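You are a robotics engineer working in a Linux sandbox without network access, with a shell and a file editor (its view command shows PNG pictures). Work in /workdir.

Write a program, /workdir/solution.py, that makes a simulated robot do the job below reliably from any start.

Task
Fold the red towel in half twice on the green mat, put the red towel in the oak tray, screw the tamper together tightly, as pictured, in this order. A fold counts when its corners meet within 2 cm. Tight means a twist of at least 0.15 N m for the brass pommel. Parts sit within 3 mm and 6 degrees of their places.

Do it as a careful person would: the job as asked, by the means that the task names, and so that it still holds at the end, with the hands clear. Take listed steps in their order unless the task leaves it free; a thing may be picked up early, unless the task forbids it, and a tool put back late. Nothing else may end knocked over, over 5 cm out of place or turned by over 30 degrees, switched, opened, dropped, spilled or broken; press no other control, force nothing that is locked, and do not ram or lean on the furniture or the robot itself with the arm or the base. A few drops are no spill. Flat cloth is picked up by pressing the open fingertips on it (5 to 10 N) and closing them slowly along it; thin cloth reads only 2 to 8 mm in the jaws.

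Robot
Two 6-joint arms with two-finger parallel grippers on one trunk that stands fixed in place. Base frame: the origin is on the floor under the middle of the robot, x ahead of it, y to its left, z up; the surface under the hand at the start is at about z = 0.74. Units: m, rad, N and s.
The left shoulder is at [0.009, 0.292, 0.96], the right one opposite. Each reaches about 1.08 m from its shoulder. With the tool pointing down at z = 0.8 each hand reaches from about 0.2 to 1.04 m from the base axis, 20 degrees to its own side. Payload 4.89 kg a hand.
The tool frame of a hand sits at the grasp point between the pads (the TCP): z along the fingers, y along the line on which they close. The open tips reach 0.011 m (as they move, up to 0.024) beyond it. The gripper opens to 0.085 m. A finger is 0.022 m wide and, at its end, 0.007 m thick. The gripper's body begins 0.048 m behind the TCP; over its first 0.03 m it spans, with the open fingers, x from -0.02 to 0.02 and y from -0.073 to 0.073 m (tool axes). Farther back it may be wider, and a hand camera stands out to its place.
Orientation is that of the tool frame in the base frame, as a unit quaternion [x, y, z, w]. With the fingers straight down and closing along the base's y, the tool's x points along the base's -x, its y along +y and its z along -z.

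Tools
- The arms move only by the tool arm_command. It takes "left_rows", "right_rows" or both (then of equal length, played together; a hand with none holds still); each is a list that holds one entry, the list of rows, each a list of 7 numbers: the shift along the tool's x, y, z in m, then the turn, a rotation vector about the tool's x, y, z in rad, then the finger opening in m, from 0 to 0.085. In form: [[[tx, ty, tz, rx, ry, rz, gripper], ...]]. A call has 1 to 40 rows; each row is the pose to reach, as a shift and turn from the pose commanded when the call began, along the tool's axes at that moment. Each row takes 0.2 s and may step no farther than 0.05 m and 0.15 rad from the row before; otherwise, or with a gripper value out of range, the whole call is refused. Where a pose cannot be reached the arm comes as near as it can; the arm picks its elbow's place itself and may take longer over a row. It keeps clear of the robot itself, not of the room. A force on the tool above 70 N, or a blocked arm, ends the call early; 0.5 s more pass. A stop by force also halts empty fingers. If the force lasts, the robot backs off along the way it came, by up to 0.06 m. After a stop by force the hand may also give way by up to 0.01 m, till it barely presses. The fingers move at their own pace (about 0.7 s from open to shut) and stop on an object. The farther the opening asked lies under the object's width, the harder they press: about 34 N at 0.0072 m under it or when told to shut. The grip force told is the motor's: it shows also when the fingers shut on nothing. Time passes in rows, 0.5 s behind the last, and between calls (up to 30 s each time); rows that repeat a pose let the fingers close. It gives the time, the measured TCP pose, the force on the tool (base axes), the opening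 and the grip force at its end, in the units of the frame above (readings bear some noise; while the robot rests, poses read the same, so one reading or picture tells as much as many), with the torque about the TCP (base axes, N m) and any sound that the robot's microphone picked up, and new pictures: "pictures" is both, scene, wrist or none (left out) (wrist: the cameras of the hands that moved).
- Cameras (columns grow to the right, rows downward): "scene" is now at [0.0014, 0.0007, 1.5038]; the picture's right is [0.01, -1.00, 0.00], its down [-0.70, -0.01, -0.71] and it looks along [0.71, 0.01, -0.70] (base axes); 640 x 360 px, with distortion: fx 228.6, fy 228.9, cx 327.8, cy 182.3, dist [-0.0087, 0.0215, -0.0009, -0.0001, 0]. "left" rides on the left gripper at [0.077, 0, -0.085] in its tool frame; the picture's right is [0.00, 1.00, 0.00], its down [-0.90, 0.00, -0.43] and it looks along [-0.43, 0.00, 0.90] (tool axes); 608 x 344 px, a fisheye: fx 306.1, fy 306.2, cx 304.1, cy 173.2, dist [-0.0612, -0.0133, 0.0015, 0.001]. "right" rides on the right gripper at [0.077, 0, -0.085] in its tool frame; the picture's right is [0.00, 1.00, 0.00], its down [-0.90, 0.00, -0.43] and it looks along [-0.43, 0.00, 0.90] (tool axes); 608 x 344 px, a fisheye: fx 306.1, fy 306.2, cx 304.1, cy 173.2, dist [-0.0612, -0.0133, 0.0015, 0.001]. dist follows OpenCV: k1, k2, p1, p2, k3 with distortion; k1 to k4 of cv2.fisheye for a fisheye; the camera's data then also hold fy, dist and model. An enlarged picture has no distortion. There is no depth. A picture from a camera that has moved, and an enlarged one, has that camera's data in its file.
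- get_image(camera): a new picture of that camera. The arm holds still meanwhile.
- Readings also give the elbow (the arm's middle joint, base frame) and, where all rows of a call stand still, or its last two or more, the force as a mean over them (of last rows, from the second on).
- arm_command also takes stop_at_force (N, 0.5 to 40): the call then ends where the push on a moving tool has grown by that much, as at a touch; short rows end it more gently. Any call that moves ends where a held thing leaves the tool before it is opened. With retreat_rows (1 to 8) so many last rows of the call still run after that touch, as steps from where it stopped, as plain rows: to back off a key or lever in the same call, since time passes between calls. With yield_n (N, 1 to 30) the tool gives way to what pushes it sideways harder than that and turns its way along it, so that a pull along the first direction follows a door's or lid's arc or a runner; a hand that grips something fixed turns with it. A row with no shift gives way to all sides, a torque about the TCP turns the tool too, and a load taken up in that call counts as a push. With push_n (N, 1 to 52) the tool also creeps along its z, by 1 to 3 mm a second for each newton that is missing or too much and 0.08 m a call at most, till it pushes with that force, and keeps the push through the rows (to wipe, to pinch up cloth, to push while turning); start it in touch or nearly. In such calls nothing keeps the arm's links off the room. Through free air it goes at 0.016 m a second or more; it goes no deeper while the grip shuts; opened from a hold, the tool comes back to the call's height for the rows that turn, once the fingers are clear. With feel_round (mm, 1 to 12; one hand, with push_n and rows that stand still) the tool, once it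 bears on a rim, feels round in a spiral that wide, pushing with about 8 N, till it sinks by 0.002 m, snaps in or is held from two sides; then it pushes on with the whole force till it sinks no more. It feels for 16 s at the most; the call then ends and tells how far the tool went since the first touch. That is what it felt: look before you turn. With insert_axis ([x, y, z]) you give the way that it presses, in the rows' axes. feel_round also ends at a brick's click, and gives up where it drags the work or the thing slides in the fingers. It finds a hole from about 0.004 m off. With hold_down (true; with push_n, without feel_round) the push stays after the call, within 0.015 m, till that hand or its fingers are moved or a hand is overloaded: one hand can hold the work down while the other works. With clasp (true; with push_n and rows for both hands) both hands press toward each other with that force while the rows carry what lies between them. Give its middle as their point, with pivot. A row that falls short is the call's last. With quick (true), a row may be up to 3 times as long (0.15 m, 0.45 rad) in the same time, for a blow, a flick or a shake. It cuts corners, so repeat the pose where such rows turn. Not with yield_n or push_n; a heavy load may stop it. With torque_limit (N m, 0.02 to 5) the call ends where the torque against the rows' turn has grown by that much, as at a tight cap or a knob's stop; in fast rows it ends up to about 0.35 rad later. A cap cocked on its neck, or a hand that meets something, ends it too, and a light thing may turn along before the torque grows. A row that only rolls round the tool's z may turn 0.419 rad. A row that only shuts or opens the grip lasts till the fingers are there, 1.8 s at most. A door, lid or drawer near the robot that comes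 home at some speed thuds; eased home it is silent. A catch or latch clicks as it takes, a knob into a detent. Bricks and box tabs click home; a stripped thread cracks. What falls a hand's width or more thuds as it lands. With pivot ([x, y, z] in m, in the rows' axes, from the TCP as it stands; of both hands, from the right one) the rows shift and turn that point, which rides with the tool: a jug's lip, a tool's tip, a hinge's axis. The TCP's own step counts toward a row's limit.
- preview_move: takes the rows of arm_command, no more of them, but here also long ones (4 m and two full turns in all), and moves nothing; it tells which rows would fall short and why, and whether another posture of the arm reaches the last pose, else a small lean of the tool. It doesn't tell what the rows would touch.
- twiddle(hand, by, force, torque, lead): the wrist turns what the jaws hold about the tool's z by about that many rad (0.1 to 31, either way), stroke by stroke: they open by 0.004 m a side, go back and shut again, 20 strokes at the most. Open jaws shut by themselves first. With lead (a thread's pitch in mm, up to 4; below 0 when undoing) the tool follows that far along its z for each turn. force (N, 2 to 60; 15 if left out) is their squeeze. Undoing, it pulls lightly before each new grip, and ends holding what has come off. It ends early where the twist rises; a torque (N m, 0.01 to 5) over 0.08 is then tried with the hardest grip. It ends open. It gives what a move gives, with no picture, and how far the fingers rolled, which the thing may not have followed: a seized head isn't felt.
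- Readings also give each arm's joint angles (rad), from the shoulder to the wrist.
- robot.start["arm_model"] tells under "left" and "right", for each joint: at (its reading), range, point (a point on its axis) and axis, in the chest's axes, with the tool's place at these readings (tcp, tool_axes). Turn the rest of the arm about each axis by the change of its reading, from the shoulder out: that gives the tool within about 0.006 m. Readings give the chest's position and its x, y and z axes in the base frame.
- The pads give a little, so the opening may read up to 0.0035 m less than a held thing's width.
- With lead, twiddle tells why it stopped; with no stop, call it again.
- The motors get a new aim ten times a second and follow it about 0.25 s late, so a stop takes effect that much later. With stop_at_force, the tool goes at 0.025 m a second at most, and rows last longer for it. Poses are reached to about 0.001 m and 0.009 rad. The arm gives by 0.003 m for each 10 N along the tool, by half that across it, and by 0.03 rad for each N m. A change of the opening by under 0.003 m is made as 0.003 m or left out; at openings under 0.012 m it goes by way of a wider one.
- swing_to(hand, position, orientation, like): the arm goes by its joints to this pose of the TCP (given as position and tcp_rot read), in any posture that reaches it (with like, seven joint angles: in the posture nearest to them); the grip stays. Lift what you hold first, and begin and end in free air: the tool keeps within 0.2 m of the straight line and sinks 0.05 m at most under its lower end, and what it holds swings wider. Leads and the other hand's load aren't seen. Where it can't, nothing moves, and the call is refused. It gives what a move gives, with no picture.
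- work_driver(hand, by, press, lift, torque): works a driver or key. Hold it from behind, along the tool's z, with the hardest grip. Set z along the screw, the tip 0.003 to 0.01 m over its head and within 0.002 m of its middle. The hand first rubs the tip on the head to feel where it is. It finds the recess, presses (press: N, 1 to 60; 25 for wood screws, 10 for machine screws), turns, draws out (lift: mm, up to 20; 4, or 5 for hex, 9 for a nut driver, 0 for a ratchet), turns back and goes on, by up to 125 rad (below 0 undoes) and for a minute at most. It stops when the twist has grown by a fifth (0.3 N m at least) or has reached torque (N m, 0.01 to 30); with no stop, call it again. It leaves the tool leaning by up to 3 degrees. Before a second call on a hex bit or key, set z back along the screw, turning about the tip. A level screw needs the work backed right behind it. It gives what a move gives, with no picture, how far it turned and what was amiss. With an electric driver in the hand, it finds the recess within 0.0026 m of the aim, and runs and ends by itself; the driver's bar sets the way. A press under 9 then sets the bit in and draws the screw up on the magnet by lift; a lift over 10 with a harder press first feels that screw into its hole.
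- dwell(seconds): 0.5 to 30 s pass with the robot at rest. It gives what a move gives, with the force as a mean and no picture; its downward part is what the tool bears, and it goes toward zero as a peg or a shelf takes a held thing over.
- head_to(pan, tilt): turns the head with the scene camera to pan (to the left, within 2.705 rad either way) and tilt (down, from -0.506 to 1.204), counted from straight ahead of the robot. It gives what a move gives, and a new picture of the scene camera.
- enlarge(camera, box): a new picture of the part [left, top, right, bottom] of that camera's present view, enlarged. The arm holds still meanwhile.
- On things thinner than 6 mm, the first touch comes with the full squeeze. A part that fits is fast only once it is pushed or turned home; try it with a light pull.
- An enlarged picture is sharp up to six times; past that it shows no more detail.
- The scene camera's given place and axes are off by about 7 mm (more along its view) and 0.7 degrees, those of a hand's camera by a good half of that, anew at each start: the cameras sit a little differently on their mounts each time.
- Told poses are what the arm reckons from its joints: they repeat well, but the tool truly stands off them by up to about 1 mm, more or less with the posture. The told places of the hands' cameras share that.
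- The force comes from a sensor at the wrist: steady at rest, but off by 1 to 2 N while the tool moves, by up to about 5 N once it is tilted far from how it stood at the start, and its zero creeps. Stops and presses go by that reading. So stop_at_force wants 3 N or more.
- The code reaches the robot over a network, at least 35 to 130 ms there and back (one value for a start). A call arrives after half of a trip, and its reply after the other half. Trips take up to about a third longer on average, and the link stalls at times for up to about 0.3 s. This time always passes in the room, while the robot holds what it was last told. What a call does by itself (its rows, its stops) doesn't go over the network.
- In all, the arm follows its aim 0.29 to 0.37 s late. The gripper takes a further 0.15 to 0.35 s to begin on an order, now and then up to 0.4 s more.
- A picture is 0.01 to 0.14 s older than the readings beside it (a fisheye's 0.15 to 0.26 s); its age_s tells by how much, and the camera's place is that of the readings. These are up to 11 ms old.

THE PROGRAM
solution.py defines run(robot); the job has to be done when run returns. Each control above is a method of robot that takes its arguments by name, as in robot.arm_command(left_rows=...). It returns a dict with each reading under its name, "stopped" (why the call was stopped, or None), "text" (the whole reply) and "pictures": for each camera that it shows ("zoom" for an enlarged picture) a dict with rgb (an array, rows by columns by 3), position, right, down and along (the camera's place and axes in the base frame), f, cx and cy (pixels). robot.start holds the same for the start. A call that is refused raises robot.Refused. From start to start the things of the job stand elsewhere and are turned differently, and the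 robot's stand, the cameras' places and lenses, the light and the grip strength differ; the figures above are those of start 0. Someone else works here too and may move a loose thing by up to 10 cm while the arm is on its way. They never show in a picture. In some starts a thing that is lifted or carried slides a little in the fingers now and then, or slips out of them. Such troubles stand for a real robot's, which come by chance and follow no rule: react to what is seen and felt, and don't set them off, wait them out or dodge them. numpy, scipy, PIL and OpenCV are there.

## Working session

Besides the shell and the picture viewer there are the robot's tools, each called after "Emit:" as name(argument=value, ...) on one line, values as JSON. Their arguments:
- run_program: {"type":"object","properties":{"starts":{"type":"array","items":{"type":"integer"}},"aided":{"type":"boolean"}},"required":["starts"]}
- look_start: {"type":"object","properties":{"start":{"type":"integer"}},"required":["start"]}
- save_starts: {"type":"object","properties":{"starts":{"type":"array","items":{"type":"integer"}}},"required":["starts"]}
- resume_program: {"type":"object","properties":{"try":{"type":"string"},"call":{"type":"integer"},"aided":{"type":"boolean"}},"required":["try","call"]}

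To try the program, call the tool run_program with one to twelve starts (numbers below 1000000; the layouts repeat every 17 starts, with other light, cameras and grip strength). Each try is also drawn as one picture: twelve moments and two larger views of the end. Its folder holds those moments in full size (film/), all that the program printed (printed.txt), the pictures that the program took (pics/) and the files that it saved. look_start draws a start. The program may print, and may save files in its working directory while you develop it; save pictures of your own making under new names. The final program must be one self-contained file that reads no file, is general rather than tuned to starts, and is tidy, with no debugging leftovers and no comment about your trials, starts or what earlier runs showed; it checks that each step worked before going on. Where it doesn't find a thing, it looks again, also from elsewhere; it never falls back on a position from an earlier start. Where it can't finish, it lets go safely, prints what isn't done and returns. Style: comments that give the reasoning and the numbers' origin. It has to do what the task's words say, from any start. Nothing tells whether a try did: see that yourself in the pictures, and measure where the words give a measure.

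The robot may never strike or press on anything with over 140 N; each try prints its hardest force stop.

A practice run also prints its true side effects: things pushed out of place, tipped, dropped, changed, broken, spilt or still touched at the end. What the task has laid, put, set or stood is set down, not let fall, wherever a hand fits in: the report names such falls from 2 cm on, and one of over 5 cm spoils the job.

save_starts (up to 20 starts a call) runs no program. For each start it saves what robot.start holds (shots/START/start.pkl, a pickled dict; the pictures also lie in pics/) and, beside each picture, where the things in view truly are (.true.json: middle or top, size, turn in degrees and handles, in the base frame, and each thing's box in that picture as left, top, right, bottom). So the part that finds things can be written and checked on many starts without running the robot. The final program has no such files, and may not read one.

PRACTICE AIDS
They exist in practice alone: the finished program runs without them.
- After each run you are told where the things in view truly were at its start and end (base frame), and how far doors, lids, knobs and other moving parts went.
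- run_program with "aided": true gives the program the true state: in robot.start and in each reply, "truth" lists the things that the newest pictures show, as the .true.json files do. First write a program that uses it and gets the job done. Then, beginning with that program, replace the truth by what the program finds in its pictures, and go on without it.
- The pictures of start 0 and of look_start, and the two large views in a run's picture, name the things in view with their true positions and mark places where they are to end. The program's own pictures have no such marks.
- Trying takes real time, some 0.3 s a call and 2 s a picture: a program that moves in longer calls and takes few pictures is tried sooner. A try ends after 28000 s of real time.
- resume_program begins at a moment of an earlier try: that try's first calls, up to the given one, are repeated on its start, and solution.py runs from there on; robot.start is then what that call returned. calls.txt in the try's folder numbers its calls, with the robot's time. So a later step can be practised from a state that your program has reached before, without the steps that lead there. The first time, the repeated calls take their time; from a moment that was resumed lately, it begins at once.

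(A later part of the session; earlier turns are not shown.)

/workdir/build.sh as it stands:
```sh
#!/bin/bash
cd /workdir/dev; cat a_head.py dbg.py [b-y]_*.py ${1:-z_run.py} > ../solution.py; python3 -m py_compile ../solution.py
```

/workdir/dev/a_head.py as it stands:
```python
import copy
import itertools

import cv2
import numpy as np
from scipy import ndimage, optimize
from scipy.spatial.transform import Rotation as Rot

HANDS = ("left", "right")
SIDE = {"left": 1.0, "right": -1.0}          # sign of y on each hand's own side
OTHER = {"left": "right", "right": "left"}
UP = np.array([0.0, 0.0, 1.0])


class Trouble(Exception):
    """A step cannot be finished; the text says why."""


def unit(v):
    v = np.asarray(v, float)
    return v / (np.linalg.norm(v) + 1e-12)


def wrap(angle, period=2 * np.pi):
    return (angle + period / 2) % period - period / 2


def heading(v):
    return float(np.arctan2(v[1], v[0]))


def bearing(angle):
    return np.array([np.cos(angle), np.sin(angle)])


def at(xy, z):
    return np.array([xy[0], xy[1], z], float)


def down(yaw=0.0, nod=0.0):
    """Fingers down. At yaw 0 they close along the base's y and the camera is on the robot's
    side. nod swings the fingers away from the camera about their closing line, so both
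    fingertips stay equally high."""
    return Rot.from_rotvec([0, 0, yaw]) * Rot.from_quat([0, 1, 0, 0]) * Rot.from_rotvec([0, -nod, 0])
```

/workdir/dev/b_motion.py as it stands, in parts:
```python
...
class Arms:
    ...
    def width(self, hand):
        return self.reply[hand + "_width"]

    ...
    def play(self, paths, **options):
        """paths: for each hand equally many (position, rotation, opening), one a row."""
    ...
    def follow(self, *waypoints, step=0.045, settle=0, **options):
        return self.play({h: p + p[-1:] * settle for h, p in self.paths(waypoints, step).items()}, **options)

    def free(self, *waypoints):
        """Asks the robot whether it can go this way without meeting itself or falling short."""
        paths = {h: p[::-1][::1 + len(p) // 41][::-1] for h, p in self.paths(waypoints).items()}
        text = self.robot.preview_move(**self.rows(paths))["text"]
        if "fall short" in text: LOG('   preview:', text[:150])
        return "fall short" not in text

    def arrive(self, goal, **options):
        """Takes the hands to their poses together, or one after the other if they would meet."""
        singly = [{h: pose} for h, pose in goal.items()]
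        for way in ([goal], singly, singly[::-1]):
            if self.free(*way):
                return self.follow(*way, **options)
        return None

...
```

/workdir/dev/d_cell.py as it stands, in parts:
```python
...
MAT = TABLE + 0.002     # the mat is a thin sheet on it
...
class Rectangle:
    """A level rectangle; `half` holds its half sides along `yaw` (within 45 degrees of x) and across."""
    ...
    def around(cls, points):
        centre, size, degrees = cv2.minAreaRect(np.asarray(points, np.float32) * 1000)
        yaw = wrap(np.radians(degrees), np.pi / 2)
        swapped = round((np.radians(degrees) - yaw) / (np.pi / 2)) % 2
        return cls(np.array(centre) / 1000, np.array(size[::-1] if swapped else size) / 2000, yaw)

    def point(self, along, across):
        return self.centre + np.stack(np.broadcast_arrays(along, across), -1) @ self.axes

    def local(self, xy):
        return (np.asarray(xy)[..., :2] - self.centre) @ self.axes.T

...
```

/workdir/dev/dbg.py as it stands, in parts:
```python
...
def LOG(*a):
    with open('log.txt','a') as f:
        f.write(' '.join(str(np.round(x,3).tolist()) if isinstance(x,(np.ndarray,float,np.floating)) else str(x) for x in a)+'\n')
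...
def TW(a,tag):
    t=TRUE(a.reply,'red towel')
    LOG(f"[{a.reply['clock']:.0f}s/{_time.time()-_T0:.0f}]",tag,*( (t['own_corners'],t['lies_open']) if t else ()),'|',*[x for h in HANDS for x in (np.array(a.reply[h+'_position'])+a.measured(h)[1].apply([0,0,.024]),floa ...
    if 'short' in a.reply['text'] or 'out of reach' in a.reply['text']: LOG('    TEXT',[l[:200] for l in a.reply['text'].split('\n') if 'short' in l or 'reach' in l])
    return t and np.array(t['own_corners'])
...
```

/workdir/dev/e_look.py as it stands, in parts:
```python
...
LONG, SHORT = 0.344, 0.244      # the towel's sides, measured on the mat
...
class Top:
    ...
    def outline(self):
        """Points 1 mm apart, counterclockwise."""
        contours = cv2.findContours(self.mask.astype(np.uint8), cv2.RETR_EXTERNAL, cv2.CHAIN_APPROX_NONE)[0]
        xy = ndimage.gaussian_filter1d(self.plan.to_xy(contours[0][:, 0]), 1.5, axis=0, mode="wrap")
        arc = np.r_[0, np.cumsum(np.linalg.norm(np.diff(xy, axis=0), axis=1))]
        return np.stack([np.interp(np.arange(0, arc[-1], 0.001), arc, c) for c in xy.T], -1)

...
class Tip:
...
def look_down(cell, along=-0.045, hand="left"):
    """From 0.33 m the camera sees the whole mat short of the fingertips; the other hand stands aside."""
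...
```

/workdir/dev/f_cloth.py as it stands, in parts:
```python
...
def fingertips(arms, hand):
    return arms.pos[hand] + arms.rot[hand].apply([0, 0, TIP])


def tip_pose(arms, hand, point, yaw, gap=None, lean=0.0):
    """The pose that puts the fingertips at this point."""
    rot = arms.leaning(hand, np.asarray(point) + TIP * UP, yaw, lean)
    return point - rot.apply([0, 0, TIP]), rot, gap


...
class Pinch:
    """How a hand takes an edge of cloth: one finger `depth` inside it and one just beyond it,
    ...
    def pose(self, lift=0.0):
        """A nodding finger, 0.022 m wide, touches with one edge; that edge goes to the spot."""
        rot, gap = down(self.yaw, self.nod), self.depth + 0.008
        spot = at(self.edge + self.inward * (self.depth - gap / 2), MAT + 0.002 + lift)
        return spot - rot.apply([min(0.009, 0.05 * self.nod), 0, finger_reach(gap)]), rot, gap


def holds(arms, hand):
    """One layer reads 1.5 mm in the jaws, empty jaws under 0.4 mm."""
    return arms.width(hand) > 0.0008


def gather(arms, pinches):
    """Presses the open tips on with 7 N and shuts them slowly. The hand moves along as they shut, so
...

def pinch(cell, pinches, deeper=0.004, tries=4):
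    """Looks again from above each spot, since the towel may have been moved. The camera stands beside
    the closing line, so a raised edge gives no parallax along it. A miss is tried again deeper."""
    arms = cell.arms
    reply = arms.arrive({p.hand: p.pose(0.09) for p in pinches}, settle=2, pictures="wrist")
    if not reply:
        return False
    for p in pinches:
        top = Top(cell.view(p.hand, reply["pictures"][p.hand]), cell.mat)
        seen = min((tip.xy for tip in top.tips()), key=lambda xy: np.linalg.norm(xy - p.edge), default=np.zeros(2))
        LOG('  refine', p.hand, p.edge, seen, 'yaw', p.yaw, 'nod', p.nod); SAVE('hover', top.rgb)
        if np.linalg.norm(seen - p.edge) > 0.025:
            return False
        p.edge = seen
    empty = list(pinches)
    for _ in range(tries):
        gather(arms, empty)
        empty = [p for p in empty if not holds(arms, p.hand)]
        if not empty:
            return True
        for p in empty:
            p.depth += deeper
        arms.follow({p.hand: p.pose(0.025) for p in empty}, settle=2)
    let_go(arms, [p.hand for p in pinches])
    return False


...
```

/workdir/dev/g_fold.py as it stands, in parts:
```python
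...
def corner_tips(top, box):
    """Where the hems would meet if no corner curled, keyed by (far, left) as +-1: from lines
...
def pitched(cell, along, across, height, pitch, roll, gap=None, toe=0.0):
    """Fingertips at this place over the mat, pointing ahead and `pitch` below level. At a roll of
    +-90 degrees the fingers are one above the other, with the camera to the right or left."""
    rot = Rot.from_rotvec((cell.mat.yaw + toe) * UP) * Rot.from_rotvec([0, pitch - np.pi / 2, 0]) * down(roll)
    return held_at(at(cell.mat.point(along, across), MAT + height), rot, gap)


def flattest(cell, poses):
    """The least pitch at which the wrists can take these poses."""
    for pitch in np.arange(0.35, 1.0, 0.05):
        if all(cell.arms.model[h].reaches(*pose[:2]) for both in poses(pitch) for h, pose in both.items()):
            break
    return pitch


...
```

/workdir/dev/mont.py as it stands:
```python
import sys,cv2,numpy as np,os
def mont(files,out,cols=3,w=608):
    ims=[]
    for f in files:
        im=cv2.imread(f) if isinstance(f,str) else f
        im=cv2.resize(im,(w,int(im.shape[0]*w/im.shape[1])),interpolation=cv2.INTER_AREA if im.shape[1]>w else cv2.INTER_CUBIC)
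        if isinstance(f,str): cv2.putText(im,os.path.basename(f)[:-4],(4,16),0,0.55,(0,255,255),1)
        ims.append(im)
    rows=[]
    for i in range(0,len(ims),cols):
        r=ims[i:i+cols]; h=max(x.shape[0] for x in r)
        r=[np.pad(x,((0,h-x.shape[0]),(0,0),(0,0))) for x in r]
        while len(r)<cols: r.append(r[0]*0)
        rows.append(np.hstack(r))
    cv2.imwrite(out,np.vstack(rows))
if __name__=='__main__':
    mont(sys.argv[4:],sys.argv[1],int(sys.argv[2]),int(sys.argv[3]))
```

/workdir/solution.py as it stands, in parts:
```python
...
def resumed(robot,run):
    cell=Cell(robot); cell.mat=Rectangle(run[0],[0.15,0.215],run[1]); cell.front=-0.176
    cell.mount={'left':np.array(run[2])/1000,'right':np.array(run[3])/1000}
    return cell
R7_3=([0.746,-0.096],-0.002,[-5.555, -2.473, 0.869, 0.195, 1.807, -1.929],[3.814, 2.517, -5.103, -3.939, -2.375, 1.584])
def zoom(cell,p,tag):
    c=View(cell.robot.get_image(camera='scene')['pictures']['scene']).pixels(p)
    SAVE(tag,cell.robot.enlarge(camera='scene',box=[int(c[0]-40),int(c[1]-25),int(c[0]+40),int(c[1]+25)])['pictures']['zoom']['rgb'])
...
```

```bash
cd /workdir; cat dev/g_fold.py dev/x_common.txt dev/exp4.txt dev/z_run.py dev/tools.py
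```

```text
# ---------------------------------------------------------------------------- folding

def corner_tips(top, box):
    """Where the hems would meet if no corner curled, keyed by (far, left) as +-1: from lines
    through the outline 2.5 to 9 cm from each corner."""
    local, corners = box.local(top.outline()), {}
    for signs in itertools.product((-1, 1), repeat=2):
        inside = box.half - local * signs
        lines = []
        for axis in (0, 1):
            hem = inside[(inside[:, 1 - axis] > 0.03) & (inside[:, 1 - axis] < 0.09) & (inside[:, axis] < 0.04)]
            lines.append(np.polyfit(hem[:, 1 - axis], hem[:, axis], 1) if len(hem) > 20 else np.zeros(2))
        meet = np.linalg.solve([[1, -lines[0][0]], [-lines[1][0], 1]], [lines[0][1], lines[1][1]])
        corners[signs] = box.point(*((box.half - meet) * signs))
    return corners


def held_at(point, rot, gap=None):
    return np.asarray(point) - rot.apply([0, 0, TIP]), rot, gap


def pitched(cell, along, across, height, pitch, roll, gap=None, toe=0.0):
    """Fingertips at this place over the mat, pointing ahead and `pitch` below level. At a roll of
    +-90 degrees the fingers are one above the other, with the camera to the right or left."""
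    rot = Rot.from_rotvec((cell.mat.yaw + toe) * UP) * Rot.from_rotvec([0, pitch - np.pi / 2, 0]) * down(roll)
    return held_at(at(cell.mat.point(along, across), MAT + height), rot, gap)


def flattest(cell, poses):
    """The least pitch at which the wrists can take these poses."""
    for pitch in np.arange(0.35, 1.0, 0.05):
        if all(cell.arms.model[h].reaches(*pose[:2]) for both in poses(pitch) for h, pose in both.items()):
            break
    return pitch


def fold_lengthwise(cell, top, box, inside=0.017):
    arms, mat, corners = cell.arms, cell.mat, corner_tips(top, box)
    pinches = [Pinch(arms, h, Tip(corners[1, SIDE[h]], -unit(np.array([1, SIDE[h]]) @ box.axes)), SIDE[h] * box.axes[1], 0.025)
               for h in HANDS]
    if not pinch(cell, pinches):
        return False
    near = {h: mat.local(corners[-1, SIDE[h]]) for h in HANDS}
    start = np.mean([mat.local(fingertips(arms, h)) for h in HANDS], 0)
    half = np.linalg.norm(fingertips(arms, "left") - fingertips(arms, "right")) / 2
    goal, hem = (near["left"] + near["right"]) / 2 + [inside, 0], unit(near["left"] - near["right"])

    def hands(k, height, pitch, gap=None, spread=0.0):
        return {h: pitched(cell, *(start + k * (goal - start) + SIDE[h] * (half + spread) * hem), height, pitch, -SIDE[h] * np.pi / 2, gap)
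                for h in HANDS}

    arms.follow(hands(0.08, 0.05, 1.57), step=0.03)
    arms.follow(hands(0.08, 0.05, 1.57, spread=0.02), step=0.005, stop_at_force=3)
    TW(arms, 'taut')
    half = np.linalg.norm(fingertips(arms, "left") - fingertips(arms, "right")) / 2
    low = flattest(cell, lambda pitch: [hands(1, 0.008, pitch), hands(1.15, 0.035, pitch)])
    LOG('half', half, 'near', near, 'pitch', low)
    arms.follow(hands(0.25, 0.08, 1.55), hands(0.5, 0.09, 1.35), hands(0.72, 0.07, 1.0), hands(0.9, 0.035, low + 0.15), hands(1, 0.008, low),
                step=0.03, settle=1, pictures="wrist")
    TW(arms, 'fold1')
    arms.follow(hands(1, 0.014, low, 0.025), settle=1)
    TW(arms, 'open')
    arms.follow(hands(1.15, 0.02, low), hands(1.15, 0.1, low + 0.3), step=0.02)
    TW(arms, 'free')
    return True


def clamp(cell, spots, rolls):
    """Takes hems that stand out over the table's edge by their faces, however many layers they have."""
    arms = cell.arms

    def hands(back, height, pitch, gap=None):
        return {h: pitched(cell, along - back, across, height, pitch, rolls[h], gap) for h, (along, across) in spots.items()}

    low = flattest(cell, lambda pitch: [hands(0.04, 0.015, pitch), hands(0, 0.002, pitch)])
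    arms.arrive(hands(0.045, 0.09, low + 0.3, 0.055))
    arms.follow(hands(0.04, 0.015, low), hands(0, 0.002, low), step=0.03, settle=1, pictures="wrist")
    TW(arms, 'in')
    arms.follow(hands(0, 0.002, low, 0), settle=1)
    TW(arms, 'shut')
    return low


def fold_across(cell, top, box, yaw=np.pi / 2):
    arms, mat, corners = cell.arms, cell.mat, corner_tips(top, box)
    near = {h: mat.local(corners[-1, SIDE[h]]) for h in HANDS}
    spots = {h: np.array([min(cell.front - 0.005, near[h][0] + 0.022), near[h][1] - SIDE[h] * 0.016]) for h in HANDS}
    LOG('near', near, 'spots', spots)
    low = clamp(cell, spots, dict.fromkeys(HANDS, np.pi / 2))
    half = np.linalg.norm(spots["left"] - spots["right"]) / 2 + 0.001
    rest = -mat.half[0] + 0.024

    def hands(along, height, pitch, gap=None):
        return {h: pitched(cell, along, 0.012 + SIDE[h] * half, height, pitch, np.pi / 2, gap) for h in HANDS}

    arms.follow({h: pitched(cell, spots[h][0] + 0.01, spots[h][1], 0.05, low + 0.3, np.pi / 2) for h in HANDS},
                hands(rest + 0.0, 0.12, 1.2), hands(rest + 0.1, 0.125, 1.3), hands(rest + 0.07, 0.08, 1.1),
                hands(rest + 0.03, 0.035, 0.75), hands(rest, 0.01, 0.6), step=0.03, settle=1)
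    TW(arms, 'on mat')
    arms.go("right", *hands(rest, 0.016, 0.6, 0.025)["right"], settle=1)
    arms.follow({"right": hands(rest - 0.035, 0.022, 0.6)["right"]}, {"right": hands(rest - 0.035, 0.1, 0.9)["right"]}, step=0.02)
    arms.go("right", *arms.pose("right", at(mat.point(-0.09, -0.07), MAT + 0.22), 0, 0.085), settle=2)
    top = Top(cell.view("right"), mat)
    KEEP(cell, top)
    box = Rectangle.around(top.outline())
    corners = corner_tips(top, box)
    LOG({k: v.round(3).tolist() for k, v in corners.items()})
    crease = Pinch(arms, "right", Tip(corners[1, 1] - 0.012 * box.axes[1], -box.axes[0]), -box.axes[1], 0.03)
    LOG('crease', crease.yaw, crease.nod)
    arms.arrive({"right": crease.pose(0.06)})
    gather(arms, [crease])
    ends = {"left": (mat.local(fingertips(arms, "left")), mat.local(corners[-1, -1]) + [spots["left"][0] - near["left"][0], 0.016]),
            "right": (mat.local(fingertips(arms, "right")), mat.local(corners[1, -1]) + [-0.02, 0.02])}
    path = []
    for k, height, turn in ((0.04, 0.05, 0.15), (0.2, 0.115, 0.3), (0.5, 0.145, 0.5), (0.75, 0.115, 0.7), (0.93, 0.05, 0.87), (1.0, 0.014, 1.0)):
        spot = {h: a + k * (b - a) for h, (a, b) in ends.items()}
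        path.append({"left": pitched(cell, *spot["left"], height, 0.6, np.pi / 2 - turn * np.pi),
                     "right": tip_pose(arms, "right", at(mat.point(*spot["right"]), MAT + max(height, 0.02)), crease.yaw)})
    LOG('free', arms.free(*path))
    arms.follow(*path, step=0.03, settle=1, pictures="wrist")
    TW(arms, 'fold2')
    arms.follow({"left": pitched(cell, *spot["left"], 0.02, 0.6, -np.pi / 2, 0.025), "right": (None, None, 0.025)}, settle=1)
    arms.follow({"left": pitched(cell, *(spot["left"] - [0.035, 0]), 0.026, 0.6, -np.pi / 2), "right": (arms.pos["right"] + [0, -0.03, 0], None, None)},
                {"left": pitched(cell, *(spot["left"] - [0.035, 0]), 0.1, 0.8, -np.pi / 2), "right": (arms.pos["right"] + [0, -0.03, 0.08], None, None)}, step=0.02)
    TW(arms, 'free')
import os
def claim():
    for i in range(1000):
        try:
            os.mkdir(f'/workdir/dev/claims/{i}'); return i
        except FileExistsError: pass
        except Exception as e:
            LOG('claim failed',e); return 0
def resumed(robot,run):
    cell=Cell(robot); cell.mat=Rectangle(run[0],[0.15,0.215],run[1]); cell.front=-0.176
    cell.mount={'left':np.array(run[2])/1000,'right':np.array(run[3])/1000}
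    return cell
R7_3=([0.746,-0.096],-0.002,[-5.555, -2.473, 0.869, 0.195, 1.807, -1.929],[3.814, 2.517, -5.103, -3.939, -2.375, 1.584])
def zoom(cell,p,tag):
    c=View(cell.robot.get_image(camera='scene')['pictures']['scene']).pixels(p)
    SAVE(tag,cell.robot.enlarge(camera='scene',box=[int(c[0]-40),int(c[1]-25),int(c[0]+40),int(c[1]+25)])['pictures']['zoom']['rgb'])
def pat(cell,hand,xy,push=5):
    arms=cell.arms; p,R,_=tip_pose(arms,hand,at(xy,MAT+0.004),0)
    arms.follow({hand:(p+0.04*UP,R,0)},{hand:(p,R,0)},settle=1)
    arms.play({hand:[(p,R,0)]*4},push_n=push); TW(arms,'pat')
    arms.go(hand,p+0.04*UP,settle=3); TW(arms,'patted')

def seen(cell,along=-0.045):
    top=look_down(cell,along); box=Rectangle.around(top.outline()); LOG('box',box.centre,box.half*2,box.yaw); return top,box
def run(robot):
    cell=resumed(robot,R7_3); arms=cell.arms; arms.gap={h:0 for h in HANDS}
    half=np.linalg.norm(fingertips(arms,"left")-fingertips(arms,"right"))/2; end=cell.front-0.027+0.226
    arms.follow(abreast(cell,cell.front-0.04,half,0.28),abreast(cell,cell.front-0.04,half,0.14),abreast(cell,cell.front+0.05,half,0.06),
        abreast(cell,end-0.05,half,0.03),abreast(cell,end-0.004,half,0.025),step=0.04,settle=1); TW(arms,'laid')
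    arms.follow({h:(None,None,0.02) for h in HANDS},abreast(cell,end+0.03,half,0.02),abreast(cell,end+0.035,half,0.1),step=0.02)
    top,box=seen(cell,-0.115)
    fold_lengthwise(cell,top,box)
    top,box=seen(cell,-0.115)
    zoom(cell,at(box.centre,MAT),'z')
    fold_across(cell,top,box)
    top,box=seen(cell)
    zoom(cell,at(box.centre,MAT),'z')


def run(robot):
    cell = Cell(robot)
    TW(cell.arms, 'start')
    cell.survey()
    try:
        top, box = spread(cell, np.random.default_rng(0))
        fold_lengthwise(cell, top, box)
        top = look_down(cell)
        fold_across(cell, top, Rectangle.around(top.outline()))
        top = look_down(cell)
        t = TRUE(robot.start, 'towel tray')
        carry_to_tray(cell, top, Rectangle.around(top.outline()), Rectangle(t['top'][:2], [0.108, 0.08], wrap(np.radians(t['yaw']), np.pi / 2)))
    except Trouble as trouble:
        print(trouble)
import json,glob,sys,re,pickle,os
def LOG(*a): print(*[np.round(x,4).tolist() if isinstance(x,(np.ndarray,float,np.floating)) else x for x in a])
def SAVE(*a): pass
def TW(*a): pass
def TRUE(*a): pass
exec(''.join(open(f).read() for f in sorted(glob.glob('/workdir/dev/[a-y]_*.py'))))
sys.path.insert(0,'/workdir/dev')
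from mont import mont
def loadpic(f):
    d=json.load(open(f[:-3]+'json')); d['rgb']=cv2.imread(f)[...,::-1].copy(); return d
```

```bash
cd /workdir; cat runs/032_start3/log.txt | cut -c1-260; echo; head -5 runs/030_start3/log.txt | cut -c1-260; cat dev/exp5.txt
```

```text
[60s/221] laid [[0.763, 0.082, 0.766], [0.764, -0.249, 0.767], [0.56, -0.276, 0.736], [0.557, 0.08, 0.712]] 0.87 | [0.763, 0.082, 0.766] 1.5 [0.765, -0.252, 0.768] 1.5  
[66s/238] look [[0.779, 0.092, 0.751], [0.791, -0.242, 0.754], [0.561, -0.275, 0.736], [0.559, 0.08, 0.711]] 0.96 | [0.633, -0.075, 1.048] 85.2 [0.686, -0.386, 0.939] 39.6  
box [0.675, -0.09] [0.242, 0.362] 0.055
  refine left [0.785, 0.096] [0.786, 0.095] yaw -0.73 nod 0.0
  refine right [0.803, -0.261] [0.799, -0.255] yaw 0.841 nod 0.0
[71s/248] down [[0.78, 0.092, 0.75], [0.789, -0.242, 0.754], [0.561, -0.275, 0.736], [0.56, 0.08, 0.711]] 0.96 | [0.779, 0.089, 0.744] 33.2 [0.793, -0.25, 0.745] 32.8  
[74s/262] shut [[0.769, 0.08, 0.745], [0.785, -0.24, 0.751], [0.561, -0.274, 0.737], [0.557, 0.08, 0.713]] 0.96 | [0.772, 0.079, 0.744] 1.2 [0.784, -0.241, 0.744] 1.5  
[75s/268] up [[0.767, 0.079, 0.756], [0.782, -0.238, 0.762], [0.561, -0.274, 0.737], [0.558, 0.08, 0.713]] 0.95 | [0.769, 0.078, 0.755] 1.2 [0.782, -0.239, 0.755] 1.5  
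[79s/289] taut [[0.759, 0.096, 0.793], [0.762, -0.258, 0.799], [0.561, -0.275, 0.737], [0.556, 0.08, 0.713]] 0.87 | [0.759, 0.094, 0.792] 0.9 [0.762, -0.259, 0.792] 1.5 STOP stopped in row 4 (right hand): the force on the tool changed by as much as was asked; 
half 0.177 near {'left': array([-0.18338006,  0.170427  ]), 'right': array([-0.1807697 , -0.17798153])} pitch 0.45
[81s/304] fold1 [[0.627, 0.054, 0.744], [0.62, -0.272, 0.804], [0.561, -0.275, 0.736], [0.552, 0.08, 0.722]] 0.55 | [0.623, 0.082, 0.8] 0.0 [0.625, -0.273, 0.799] 1.5 STOP stopped in row 9 (left hand): the held thing left the tool; the commanded pose is now th
[83s/310] open [[0.626, 0.055, 0.744], [0.667, -0.281, 0.76], [0.557, -0.274, 0.734], [0.561, 0.078, 0.711]] 0.56 | [0.58, 0.077, 0.756] 24.8 [0.582, -0.276, 0.757] 24.8  
[85s/314] free [[0.623, 0.054, 0.744], [0.663, -0.282, 0.76], [0.558, -0.273, 0.727], [0.56, 0.077, 0.709]] 0.55 | [0.55, 0.074, 0.842] 24.8 [0.553, -0.279, 0.842] 24.8  
[88s/320] look [[0.623, 0.054, 0.744], [0.663, -0.282, 0.76], [0.558, -0.273, 0.727], [0.56, 0.077, 0.709]] 0.55 | [0.631, -0.075, 1.048] 85.2 [0.685, -0.385, 0.938] 39.6  
box [0.628, -0.105] [0.148, 0.368] -0.039
near {'left': array([-0.18268939,  0.1730554 ]), 'right': array([-0.18488871, -0.16777741])} spots {'left': array([-0.181    ,  0.1570554]), 'right': array([-0.181     , -0.15177741])}
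[94s/331] in [[0.623, 0.054, 0.744], [0.663, -0.282, 0.76], [0.558, -0.273, 0.727], [0.56, 0.077, 0.709]] 0.55 | [0.565, 0.061, 0.744] 55.3 [0.565, -0.247, 0.744] 55.6  
[96s/337] shut [[0.623, 0.054, 0.744], [0.663, -0.282, 0.76], [0.559, -0.272, 0.727], [0.56, 0.077, 0.709]] 0.55 | [0.565, 0.061, 0.744] 0.0 [0.565, -0.247, 0.744] 0.0  
[100s/347] on mat [[0.623, 0.054, 0.744], [0.655, -0.278, 0.76], [0.559, -0.272, 0.727], [0.56, 0.077, 0.71]] 0.54 | [0.621, 0.071, 0.752] 0.0 [0.62, -0.239, 0.752] 0.0  
[108s/365] look [[0.623, 0.054, 0.744], [0.656, -0.279, 0.759], [0.558, -0.272, 0.727], [0.56, 0.077, 0.709]] 0.54 | [0.62, 0.071, 0.752] 0.0 [0.656, -0.166, 0.938] 85.2  
{(-1, -1): [0.561, -0.265], (-1, 1): [0.567, 0.08], (1, -1): [0.675, -0.291], (1, 1): [0.704, 0.072]}
crease 1.517 0.0
[112s/373] down [[0.623, 0.055, 0.744], [0.656, -0.279, 0.759], [0.558, -0.272, 0.727], [0.56, 0.077, 0.709]] 0.54 | [0.62, 0.071, 0.752] 0.0 [0.693, 0.061, 0.745] 37.6  
[116s/384] shut [[0.623, 0.064, 0.745], [0.659, -0.278, 0.76], [0.558, -0.272, 0.727], [0.561, 0.076, 0.709]] 0.52 | [0.62, 0.071, 0.752] 0.0 [0.678, 0.062, 0.745] 4.8  
[118s/391] up [[0.617, 0.06, 0.745], [0.659, -0.278, 0.76], [0.558, -0.272, 0.727], [0.561, 0.074, 0.707]] 0.51 | [0.62, 0.071, 0.752] 0.0 [0.675, 0.062, 0.756] 2.4  
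free True
[124s/422] fold2 [[0.612, -0.237, 0.761], [0.665, -0.283, 0.751], [0.558, -0.272, 0.726], [0.68, -0.147, 0.768]] 0.23 | [0.562, -0.25, 0.756] 0.0 [0.655, -0.272, 0.762] 2.4  
[127s/436] free [[0.581, -0.308, 0.767], [0.665, -0.283, 0.75], [0.558, -0.272, 0.727], [0.681, -0.146, 0.766]] 0.26 | [0.527, -0.249, 0.843] 24.8 [0.654, -0.302, 0.842] 25.2  
[131s/441] look [[0.581, -0.308, 0.767], [0.665, -0.283, 0.75], [0.558, -0.272, 0.727], [0.681, -0.146, 0.766]] 0.26 | [0.7, -0.076, 1.049] 84.8 [0.685, -0.386, 0.939] 40.5  
box [0.624, -0.22] [0.128, 0.206] -0.023

[[-2.967, 2.967], [-1.658, 1.955], [0.035, 2.862], [-1.152, 4.765], [-2.967, 2.967], [-3.054, 3.054]]
[68s/7] look [[0.857, 0.084, 0.757], [0.862, -0.245, 0.754], [0.636, -0.275, 0.743], [0.617, 0.081, 0.743]] 0.97 | [0.702, -0.075, 1.048] 84.8 [0.685, -0.386, 0.939] 39.6  
box [0.749, -0.092] [0.255, 0.362] 0.047
  refine left [0.87, 0.091] [0.866, 0.089] yaw -0.738 nod 0.0
  refine right [0.619, 0.08] [0.617, 0.079] yaw 0.832 nod 0.0

def preview(arms,poses):
    rows={h+'_rows':[[np.r_[arms.rot[h].inv().apply(p-arms.pos[h]),(arms.rot[h].inv()*r).as_rotvec(),0.04].tolist()]] for h,(p,r,g) in poses.items()}
    try:
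        return arms.robot.preview_move(**rows)
    except Exception as e: return {'text':'EXC '+str(e)}
def run(robot):
    cell=resumed(robot,R7_3); arms=cell.arms
    first=True
    for near in HANDS:
        far=OTHER[near]
        for y in (-0.27,-0.18,-0.09,0.0,0.09,0.18):
            out=[]
            for nn,nf,ls in ((0,0,0),(0.3,0.3,0),(0.5,0.5,0),(0,0,0.3),(0.3,0.3,0.3),(0,0,0.5)):
                R=lambda h,n: Rot.from_rotvec([-SIDE[h]*ls,0,0])*down(0,n)
                poses={near:held_at([0.63,y,MAT+0.01],R(near,nn)),far:held_at([0.86,y,MAT+0.01],R(far,nf))}
                r=preview(arms,poses)
                if first: LOG(r); first=False
                LOG(near,'near',y,nn,nf,ls,[arms.model[h].reaches(*poses[h][:2]) for h in HANDS],r['text'][:330].replace('\n',' | '))
```

View /workdir/start0/pics/000_scene.png

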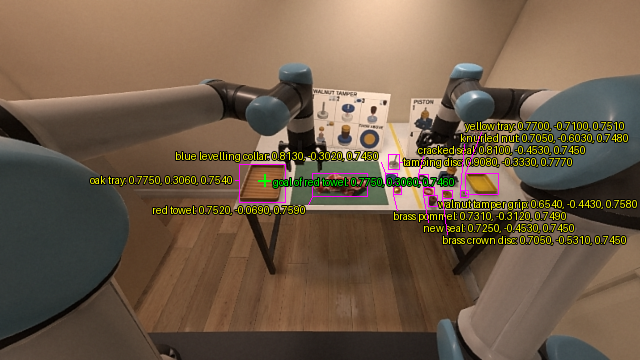

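```bash
cd /workdir/dev; cp g_fold.py old/g_fold_L2.py; python3 - <<'E'
s=open('g_fold.py').read()
i=s.index('def fold_lengthwise')
s=s[:i]+'''def slide(cell, moves):
    """Presses shut fingertips on the cloth and draws it along; moves = {hand: (spot, shift)}."""
    arms = cell.arms

    def hands(k, height):
        return {h: tip_pose(arms, h, at(spot + k * shift, MAT + height), cell.mat.yaw - SIDE[h] * np.pi / 2, 0)
                for h, (spot, shift) in moves.items()}

    arms.arrive(hands(0, 0.06))
    arms.follow(hands(0, 0.004), settle=1)
    paths = arms.paths([hands(1, 0.004)], 0.008)
    arms.play({h: [hands(0, 0.004)[h]] * 4 + path + path[-1:] for h, path in paths.items()}, push_n=5)
    TW(arms, 'slid')
    arms.follow({h: (arms.pos[h] + 0.06 * UP, None, None) for h in moves})


def overhang(cell, top, box, skew=0.17):
    mat, corners = cell.mat, corner_tips(top, box)
    near = {h: corners[-1, SIDE[h]] for h in HANDS}
    goal = {"left": cell.front - 0.025, "right": cell.front - 0.025 + LONG * np.sin(skew)}
    slide(cell, {h: (near[h] + np.array([0.04, -SIDE[h] * 0.03]) @ box.axes, (goal[h] - mat.local(near[h])[0]) * mat.axes[0])
                 for h in HANDS})


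def fold_lengthwise(cell, top, box, inside=0.004):
    arms, mat, corners = cell.arms, cell.mat, corner_tips(top, box)
    pinches = [Pinch(arms, h, Tip(corners[1, SIDE[h]], -unit(np.array([1, SIDE[h]]) @ box.axes)), SIDE[h] * box.axes[1], 0.026)
               for h in HANDS]
    if not pinch(cell, pinches):
        return False
    near = {h: mat.local(corners[-1, SIDE[h]]) for h in HANDS}
    start = np.mean([mat.local(fingertips(arms, h)) for h in HANDS], 0)
    half = np.linalg.norm(fingertips(arms, "left") - fingertips(arms, "right")) / 2
    hem = unit(near["left"] - near["right"])
    toe = heading(hem) - np.pi / 2
    goal = (near["left"] + near["right"]) / 2 + inside * bearing(toe)

    def hands(k, height, pitch, gap=None, spread=0.0):
        return {h: pitched(cell, *(start + k * (goal - start) + SIDE[h] * (half + spread) * hem), height, pitch, -SIDE[h] * np.pi / 2, gap, toe)
                for h in HANDS}

    arms.follow(hands(0.08, 0.05, 1.57), step=0.03)
    arms.follow(hands(0.08, 0.05, 1.57, spread=LONG / 2 - half), step=0.004, stop_at_force=3)
    TW(arms, 'taut')
    half = np.linalg.norm(fingertips(arms, "left") - fingertips(arms, "right")) / 2 - 0.001
    low = flattest(cell, lambda pitch: [hands(1, 0.008, pitch), hands(1.15, 0.035, pitch)])
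    LOG('half', half, 'near', near, 'pitch', low)
    arms.follow(hands(0.25, 0.08, 1.55), hands(0.5, 0.09, 1.35), hands(0.72, 0.07, 1.0), hands(0.9, 0.035, low + 0.15), hands(1, 0.012, low),
                step=0.03, settle=1, pictures="wrist")
    TW(arms, 'fold1')
    arms.follow(hands(1, 0.016, low, 0.02), settle=1)
    TW(arms, 'open')
    arms.follow(hands(1.15, 0.022, low), hands(1.15, 0.1, low + 0.3), step=0.02)
    TW(arms, 'free')
    return True


def fold_across(cell, top, box):
    arms, mat, corners = cell.arms, cell.mat, corner_tips(top, box)
    LOG({k: v.round(3).tolist() for k, v in corners.items()})
    near, toe = mat.local(corners[-1, 1]), box.yaw - mat.yaw
    spot = np.array([cell.front - 0.005, near[1] - 0.012])
    bite = box.axes @ (mat.point(*spot) - corners[-1, 1])

    def left(along, height, pitch, gap=None):
        return {"left": pitched(cell, spot[0] + along, spot[1], height, pitch, np.pi / 2, gap)}

    low = flattest(cell, lambda pitch: [left(-0.04, 0.015, pitch), left(0, 0.002, pitch)])
    arms.arrive(left(-0.045, 0.09, low + 0.3, 0.055))
    arms.follow(left(-0.04, 0.015, low), left(0, 0.002, low), step=0.03, settle=1, pictures="wrist")
    TW(arms, 'in')
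    arms.follow(left(0, 0.002, low, 0), settle=1)
    TW(arms, 'shut')
    crease = Pinch(arms, "right", Tip(corners[1, 1] - 0.014 * box.axes[1], -box.axes[0]), -box.axes[1], 0.03)
    LOG('crease', crease.yaw, crease.nod, 'bite', bite)
    arms.arrive({"right": crease.pose(0.06)})
    gather(arms, [crease])
    ends = {"left": (mat.local(fingertips(arms, "left")), mat.local(corners[-1, -1] + bite * [1, -1] @ box.axes)),
            "right": (mat.local(fingertips(arms, "right")), mat.local(corners[1, -1] + np.array([-0.015, 0.014]) @ box.axes))}
    path = []
    for k, height, turn in ((0.04, 0.05, 0.15), (0.2, 0.115, 0.3), (0.5, 0.145, 0.5), (0.75, 0.115, 0.7), (0.93, 0.05, 0.87), (1.0, 0.018, 1.0)):
        spot = {h: a + k * (b - a) for h, (a, b) in ends.items()}
        path.append({"left": pitched(cell, *spot["left"], height, 0.6, np.pi / 2 - turn * np.pi, None, 2 * turn * toe),
                     "right": tip_pose(arms, "right", at(mat.point(*spot["right"]), MAT + max(height, 0.02)), crease.yaw)})
    LOG('free', arms.free(*path))
    arms.follow(*path, step=0.03, settle=1, pictures="wrist")
    TW(arms, 'fold2')
    back = spot["left"] - 0.035 * bearing(2 * toe)
    arms.follow({"left": pitched(cell, *spot["left"], 0.022, 0.6, -np.pi / 2, 0.02, 2 * toe), "right": (None, None, 0.025)}, settle=1)
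    arms.follow({"left": pitched(cell, *back, 0.028, 0.6, -np.pi / 2, None, 2 * toe), "right": (arms.pos["right"] + [0, -0.03, 0], None, None)},
                {"left": pitched(cell, *back, 0.1, 0.8, -np.pi / 2, None, 2 * toe), "right": (arms.pos["right"] + [0, -0.03, 0.08], None, None)}, step=0.02)
    TW(arms, 'free')
'''
open('g_fold.py','w').write(s)
s=open('f_cloth.py').read()
s=s.replace('''def holds(arms, hand):
    """One layer reads 1.5 mm in the jaws, empty jaws under 0.4 mm."""
    return arms.width(hand) > 0.0008''','''def holds(arms, hand, least=0.0006):
    """One layer reads 1.5 mm in the jaws, a hem that is barely caught 1 mm, empty jaws under 0.4 mm."""
    return arms.width(hand) > least''').replace("if not holds(arms, p.hand)]","if not holds(arms, p.hand, 0.00135)]").replace("deeper=0.004","deeper=0.003")
open('f_cloth.py','w').write(s)
E
cat > exp4.txt <<'E'
def seen(cell,along=-0.045):
    top=look_down(cell,along); box=Rectangle.around(top.outline()); LOG('box',box.centre,box.half*2,box.yaw); return top,box
def run(robot):
    cell=resumed(robot,R7_3); arms=cell.arms
    top,box=seen(cell,-0.08)
    overhang(cell,top,box)
    top,box=seen(cell,-0.115)
    fold_lengthwise(cell,top,box)
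    top,box=seen(cell,-0.115)
    zoom(cell,at(box.centre,MAT),'z')
    fold_across(cell,top,box)
    top,box=seen(cell)
    zoom(cell,at(box.centre,MAT),'z')
E
cat x_common.txt exp4.txt > zz.txt; cd ..; ./build.sh zz.txt
```

```text
(no output)
```

Emit:
resume_program(try="runs/007_start3", call=28, aided=true)

```text
start 3: the program ran to its end; ended at 150 s after 54 calls; force stops 0; side effects: none; picture: runs/033_start3/film.png
truly, at the start (base frame, m): red towel middle [0.783, -0.088, 0.763], its own corners [[0.728, -0.098, 0.743], [0.813, -0.185, 0.749], [0.817, -0.104, 0.795], [0.804, 0.027, 0.743]], 25% lying open; green mat top [0.745, -0.095, 0.742], turned -90.0 degrees; towel tray top [0.723, 0.239, 0.746], turned -91.0 degrees; tamping disc middle [1.057, -0.33, 0.777], turned -48.0 degrees; blue levelling collar middle [0.655, -0.357, 0.745], turned 100.0 degrees; walnut tamper grip middle [0.827, -0.474, 0.758], turned -178.0 degrees; brass pommel middle [0.758, -0.362, 0.749], turned -57.0 degrees; new seal middle [0.675, -0.503, 0.745], turned -90.0 degrees; brass crown disc middle [0.655, -0.581, 0.745], turned -90.0 degrees; knurled nut middle [0.655, -0.653, 0.748], turned -90.0 degrees; cracked seal middle [0.76, -0.503, 0.745], turned -90.0 degrees; oak tray middle [0.723, 0.239, 0.754], turned -91.0 degrees; yellow tray middle [0.72, -0.76, 0.751], turned -90.0 degrees
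truly, at the end (base frame, m): red towel middle [0.632, -0.093, 0.744], its own corners [[0.553, 0.069, 0.712], [0.582, -0.273, 0.741], [0.614, -0.273, 0.743], [0.565, 0.078, 0.74]], 55% lying open; green mat top [0.745, -0.095, 0.742], turned -90.0 degrees; towel tray top [0.723, 0.239, 0.746], turned -91.0 degrees; tamping disc middle [1.057, -0.33, 0.777], turned -48.0 degrees; blue levelling collar middle [0.655, -0.357, 0.745], turned 100.0 degrees; walnut tamper grip middle [0.827, -0.474, 0.758], turned -178.0 degrees; brass pommel middle [0.758, -0.362, 0.749], turned -57.0 degrees; new seal middle [0.675, -0.503, 0.745], turned -90.0 degrees; cracked seal middle [0.76, -0.503, 0.745], turned -90.0 degrees; brass crown disc middle [0.655, -0.581, 0.745], turned -90.0 degrees; knurled nut middle [0.655, -0.653, 0.748], turned -90.0 degrees; leaflet middle [1.039, -0.028, 0.873], turned -91.0 degrees; yellow tray middle [0.72, -0.76, 0.751], turned -90.0 degrees; leaflet middle [1.009, -0.67, 0.873], turned -90.0 degrees
```

```bash
cd /workdir/runs/033_start3; cut -c1-250 log.txt; ls . pics; python3 ../../dev/mont.py /tmp/m.png 4 400 d*.jpg
```

```text
[68s/7] look [[0.857, 0.084, 0.757], [0.862, -0.245, 0.754], [0.636, -0.275, 0.743], [0.617, 0.081, 0.743]] 0.97 | [0.666, -0.075, 1.048] 84.8 [0.685, -0.386, 0.938] 39.6  
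box [0.749, -0.092] [0.255, 0.361] 0.047
[76s/27] slid [[0.796, 0.108, 0.744], [0.836, -0.23, 0.755], [0.608, -0.274, 0.743], [0.553, 0.071, 0.739]] 0.98 | [0.588, 0.052, 0.742] 0.0 [0.643, -0.246, 0.744] 0.0  
[80s/36] look [[0.796, 0.108, 0.744], [0.836, -0.23, 0.755], [0.608, -0.274, 0.743], [0.555, 0.071, 0.735]] 0.98 | [0.632, -0.077, 1.048] 85.2 [0.685, -0.385, 0.939] 39.9  
box [0.709, -0.083] [0.253, 0.363] 0.136
  refine left [0.8, 0.111] [0.799, 0.11] yaw -0.649 nod 0.0
  refine right [0.857, -0.245] [0.85, -0.244] yaw 0.921 nod 0.0
[85s/44] down [[0.796, 0.108, 0.744], [0.836, -0.23, 0.754], [0.608, -0.274, 0.743], [0.555, 0.071, 0.735]] 0.98 | [0.793, 0.103, 0.745] 34.0 [0.843, -0.24, 0.744] 34.0  
[88s/54] shut [[0.785, 0.092, 0.743], [0.834, -0.228, 0.759], [0.609, -0.274, 0.743], [0.556, 0.072, 0.737]] 0.97 | [0.786, 0.091, 0.744] 0.0 [0.833, -0.232, 0.744] 1.5  
[89s/57] up [[0.784, 0.093, 0.754], [0.832, -0.227, 0.77], [0.609, -0.274, 0.743], [0.556, 0.072, 0.737]] 0.97 | [0.784, 0.091, 0.755] 0.0 [0.83, -0.23, 0.755] 1.5  
[92s/67] down [[0.793, 0.102, 0.756], [0.832, -0.227, 0.77], [0.609, -0.274, 0.743], [0.556, 0.072, 0.737]] 0.97 | [0.793, 0.102, 0.744] 36.7 [0.83, -0.23, 0.755] 1.5  
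[96s/79] shut [[0.783, 0.09, 0.743], [0.832, -0.227, 0.77], [0.61, -0.273, 0.743], [0.56, 0.076, 0.74]] 0.96 | [0.785, 0.09, 0.744] 0.0 [0.83, -0.23, 0.756] 1.5  
[97s/83] up [[0.779, 0.088, 0.754], [0.832, -0.227, 0.77], [0.61, -0.273, 0.743], [0.56, 0.076, 0.74]] 0.97 | [0.782, 0.088, 0.755] 0.0 [0.83, -0.23, 0.755] 1.5  
[100s/93] down [[0.794, 0.101, 0.758], [0.832, -0.227, 0.77], [0.61, -0.273, 0.743], [0.56, 0.076, 0.74]] 0.97 | [0.791, 0.101, 0.744] 39.9 [0.83, -0.23, 0.755] 1.5  
[104s/104] shut [[0.783, 0.086, 0.759], [0.832, -0.227, 0.77], [0.61, -0.272, 0.743], [0.562, 0.077, 0.74]] 0.97 | [0.782, 0.087, 0.743] 1.5 [0.83, -0.23, 0.756] 1.5  
[105s/109] up [[0.781, 0.085, 0.77], [0.832, -0.227, 0.77], [0.61, -0.272, 0.743], [0.562, 0.077, 0.74]] 0.96 | [0.78, 0.087, 0.755] 1.5 [0.83, -0.23, 0.755] 1.5  
[108s/120] taut [[0.766, 0.085, 0.808], [0.809, -0.232, 0.807], [0.614, -0.273, 0.743], [0.565, 0.077, 0.741]] 0.85 | [0.766, 0.087, 0.792] 1.5 [0.81, -0.235, 0.792] 1.5 STOP stopped in row 3 (right hand): the force on the tool changed by as much as 
half 0.162 near {'left': array([-0.18586927,  0.16650045]), 'right': array([-0.13949313, -0.18209259])} pitch 0.4
[112s/136] fold1 [[0.551, 0.054, 0.762], [0.594, -0.261, 0.76], [0.614, -0.273, 0.743], [0.564, 0.077, 0.741]] 0.49 | [0.566, 0.058, 0.756] 1.5 [0.608, -0.263, 0.755] 1.5  
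[114s/143] open [[0.54, 0.056, 0.759], [0.588, -0.269, 0.759], [0.614, -0.273, 0.743], [0.564, 0.077, 0.741]] 0.56 | [0.567, 0.058, 0.758] 19.6 [0.608, -0.264, 0.759] 19.6  
[116s/149] free [[0.554, 0.067, 0.714], [0.582, -0.273, 0.741], [0.614, -0.273, 0.743], [0.564, 0.077, 0.74]] 0.56 | [0.534, 0.053, 0.842] 19.6 [0.575, -0.268, 0.843] 19.6  
[119s/156] look [[0.554, 0.067, 0.714], [0.582, -0.273, 0.741], [0.614, -0.273, 0.743], [0.564, 0.077, 0.74]] 0.56 | [0.631, -0.076, 1.047] 85.2 [0.685, -0.386, 0.939] 39.6  
box [0.631, -0.095] [0.142, 0.367] 0.143
{(-1, -1): [0.588, -0.281], (-1, 1): [0.562, 0.072], (1, -1): [0.724, -0.266], (1, 1): [0.671, 0.097]}
[125s/165] in [[0.554, 0.067, 0.714], [0.582, -0.273, 0.741], [0.614, -0.273, 0.743], [0.564, 0.077, 0.74]] 0.56 | [0.565, 0.06, 0.744] 55.3 [0.685, -0.386, 0.939] 39.6  
[127s/172] shut [[0.564, 0.072, 0.715], [0.582, -0.273, 0.741], [0.614, -0.273, 0.743], [0.565, 0.077, 0.741]] 0.55 | [0.565, 0.06, 0.744] 0.9 [0.685, -0.386, 0.939] 39.6  
crease 1.714 0.0 bite [0.002, -0.012]
[132s/196] down [[0.564, 0.072, 0.715], [0.582, -0.273, 0.741], [0.614, -0.273, 0.743], [0.565, 0.077, 0.741]] 0.55 | [0.565, 0.06, 0.744] 0.9 [0.664, 0.081, 0.744] 39.6  
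[135s/215] shut [[0.569, 0.073, 0.714], [0.582, -0.273, 0.741], [0.614, -0.273, 0.743], [0.565, 0.077, 0.741]] 0.54 | [0.565, 0.06, 0.744] 0.9 [0.647, 0.08, 0.745] 0.0  
[136s/219] up [[0.569, 0.073, 0.714], [0.582, -0.273, 0.741], [0.614, -0.273, 0.743], [0.565, 0.077, 0.741]] 0.55 | [0.565, 0.06, 0.744] 0.9 [0.646, 0.08, 0.756] 0.0  
free True
[138s/230] fold2 [[0.554, 0.068, 0.711], [0.582, -0.273, 0.741], [0.614, -0.273, 0.743], [0.565, 0.078, 0.74]] 0.55 | [0.571, -0.021, 0.861] 0.0 [0.661, -0.003, 0.862] 0.0 STOP stopped in row 9 (left hand): the held thing left the tool; the commanded
[144s/237] free [[0.553, 0.069, 0.712], [0.582, -0.273, 0.741], [0.614, -0.273, 0.743], [0.565, 0.078, 0.74]] 0.55 | [0.555, -0.279, 0.842] 20.1 [0.661, -0.033, 0.943] 24.8  
   preview: left hand would fall short: row 5, 6, 7 (row 5: the arm would meet the other arm; short by 0.025 m and 0.105 rad; no clear posture reaches the last po
   preview: left hand would fall short: row 4, 5, 6, 7, 8, 9, 10, 11, 12, 13 (row 4: the arm would meet the other arm; short by 0.027 m and 0.122 rad; no clear po
[150s/246] look [[0.553, 0.069, 0.712], [0.582, -0.273, 0.741], [0.614, -0.273, 0.743], [0.565, 0.078, 0.74]] 0.55 | [0.701, -0.076, 1.048] 85.2 [0.683, -0.386, 0.939] 39.9  
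box [0.63, -0.093] [0.141, 0.368] 0.136
.:
calls.txt
d001_top.jpg
d002_top.jpg
d003_hover.jpg
d004_hover.jpg
d005_top.jpg
d006_z.jpg
d007_top.jpg
d008_z.jpg
film
film.png
k001.png
k001.txt
k002.png
k002.txt
k005.png
k005.txt
k007.png
k007.txt
log.txt
pics
printed.txt
solution.py

pics:
042_left.json
042_left.png
052_left.json
052_left.png
054_left.json
054_left.png
054_right.json
054_right.png
072_left.json
072_left.png
072_right.json
072_right.png
079_left.json
079_left.png
080_scene.json
080_scene.png
081_zoom.json
081_zoom.png
084_left.json
084_left.png
094_left.json
094_left.png
094_right.json
094_right.png
103_left.json
103_left.png
104_scene.json
104_scene.png
105_zoom.json
105_zoom.png
```

View /tmp/m.png

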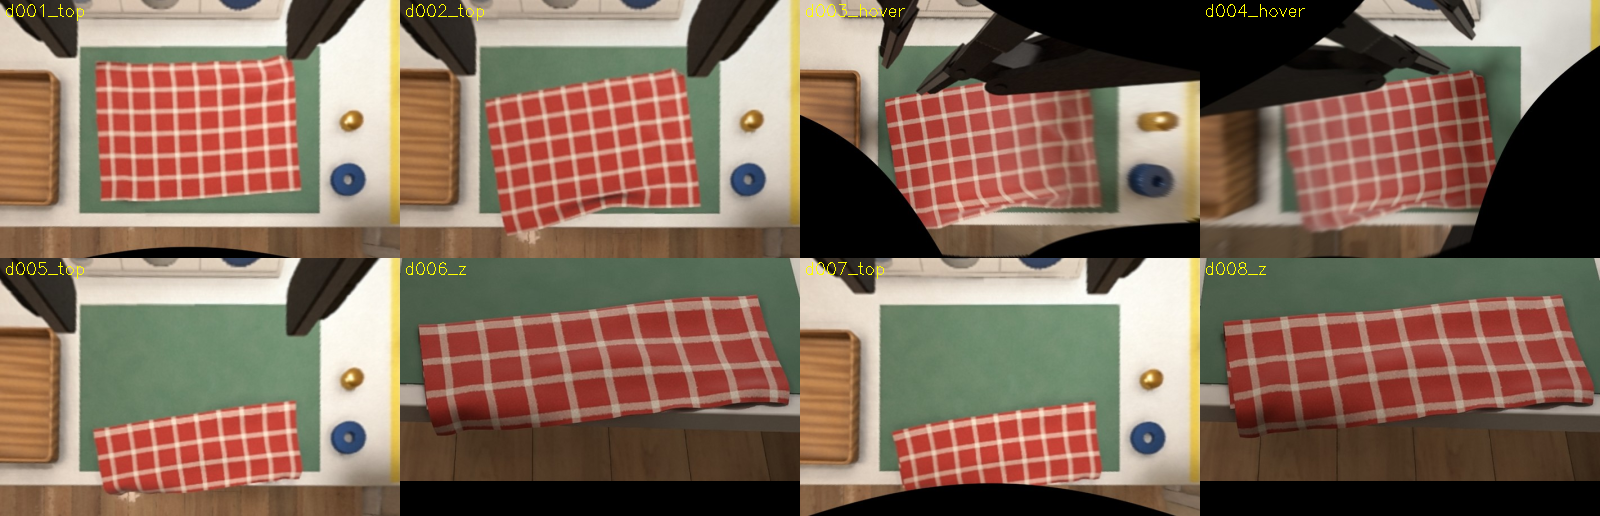

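```bash
cd /workdir/dev; sed -i 's/def slide(cell, moves):/def slide(cell, moves, push=5):/; s/push_n=5)$/push_n=push)/; s/inside=0.004):/inside=0.024):/; s/SIDE\[h\] \* box.axes\[1\], 0.026)/SIDE[h] * box.axes[1], 0.033)/' g_fold.py
cat > exp4.txt <<'E'
def seen(cell,along=-0.045):
    top=look_down(cell,along); box=Rectangle.around(top.outline()); LOG('box',box.centre,box.half*2,box.yaw); return top,box
def run(robot):
    cell=resumed(robot,R7_3); arms=cell.arms
    top,box=seen(cell,-0.08)
    fold_lengthwise(cell,top,box)
    top,box=seen(cell,-0.08)
    zoom(cell,at(box.centre,MAT),'z')
    for push,shift in ((3,[-0.015,0]),(15,[-0.015,0]),(6,[0,0.015]),(6,[-0.03,0])):
        corners=corner_tips(top,box); LOG('push',push,shift,{k: v.round(3).tolist() for k, v in corners.items()})
        slide(cell,{h:(corners[-1,SIDE[h]]+np.array([0.045,-SIDE[h]*0.035])@box.axes,np.array(shift)) for h in HANDS},push)
        top,box=seen(cell,-0.08)
    zoom(cell,at(box.centre,MAT),'z')
E
cat x_common.txt exp4.txt > zz.txt; cd ..; ./build.sh zz.txt
```

```text
(no output)
```

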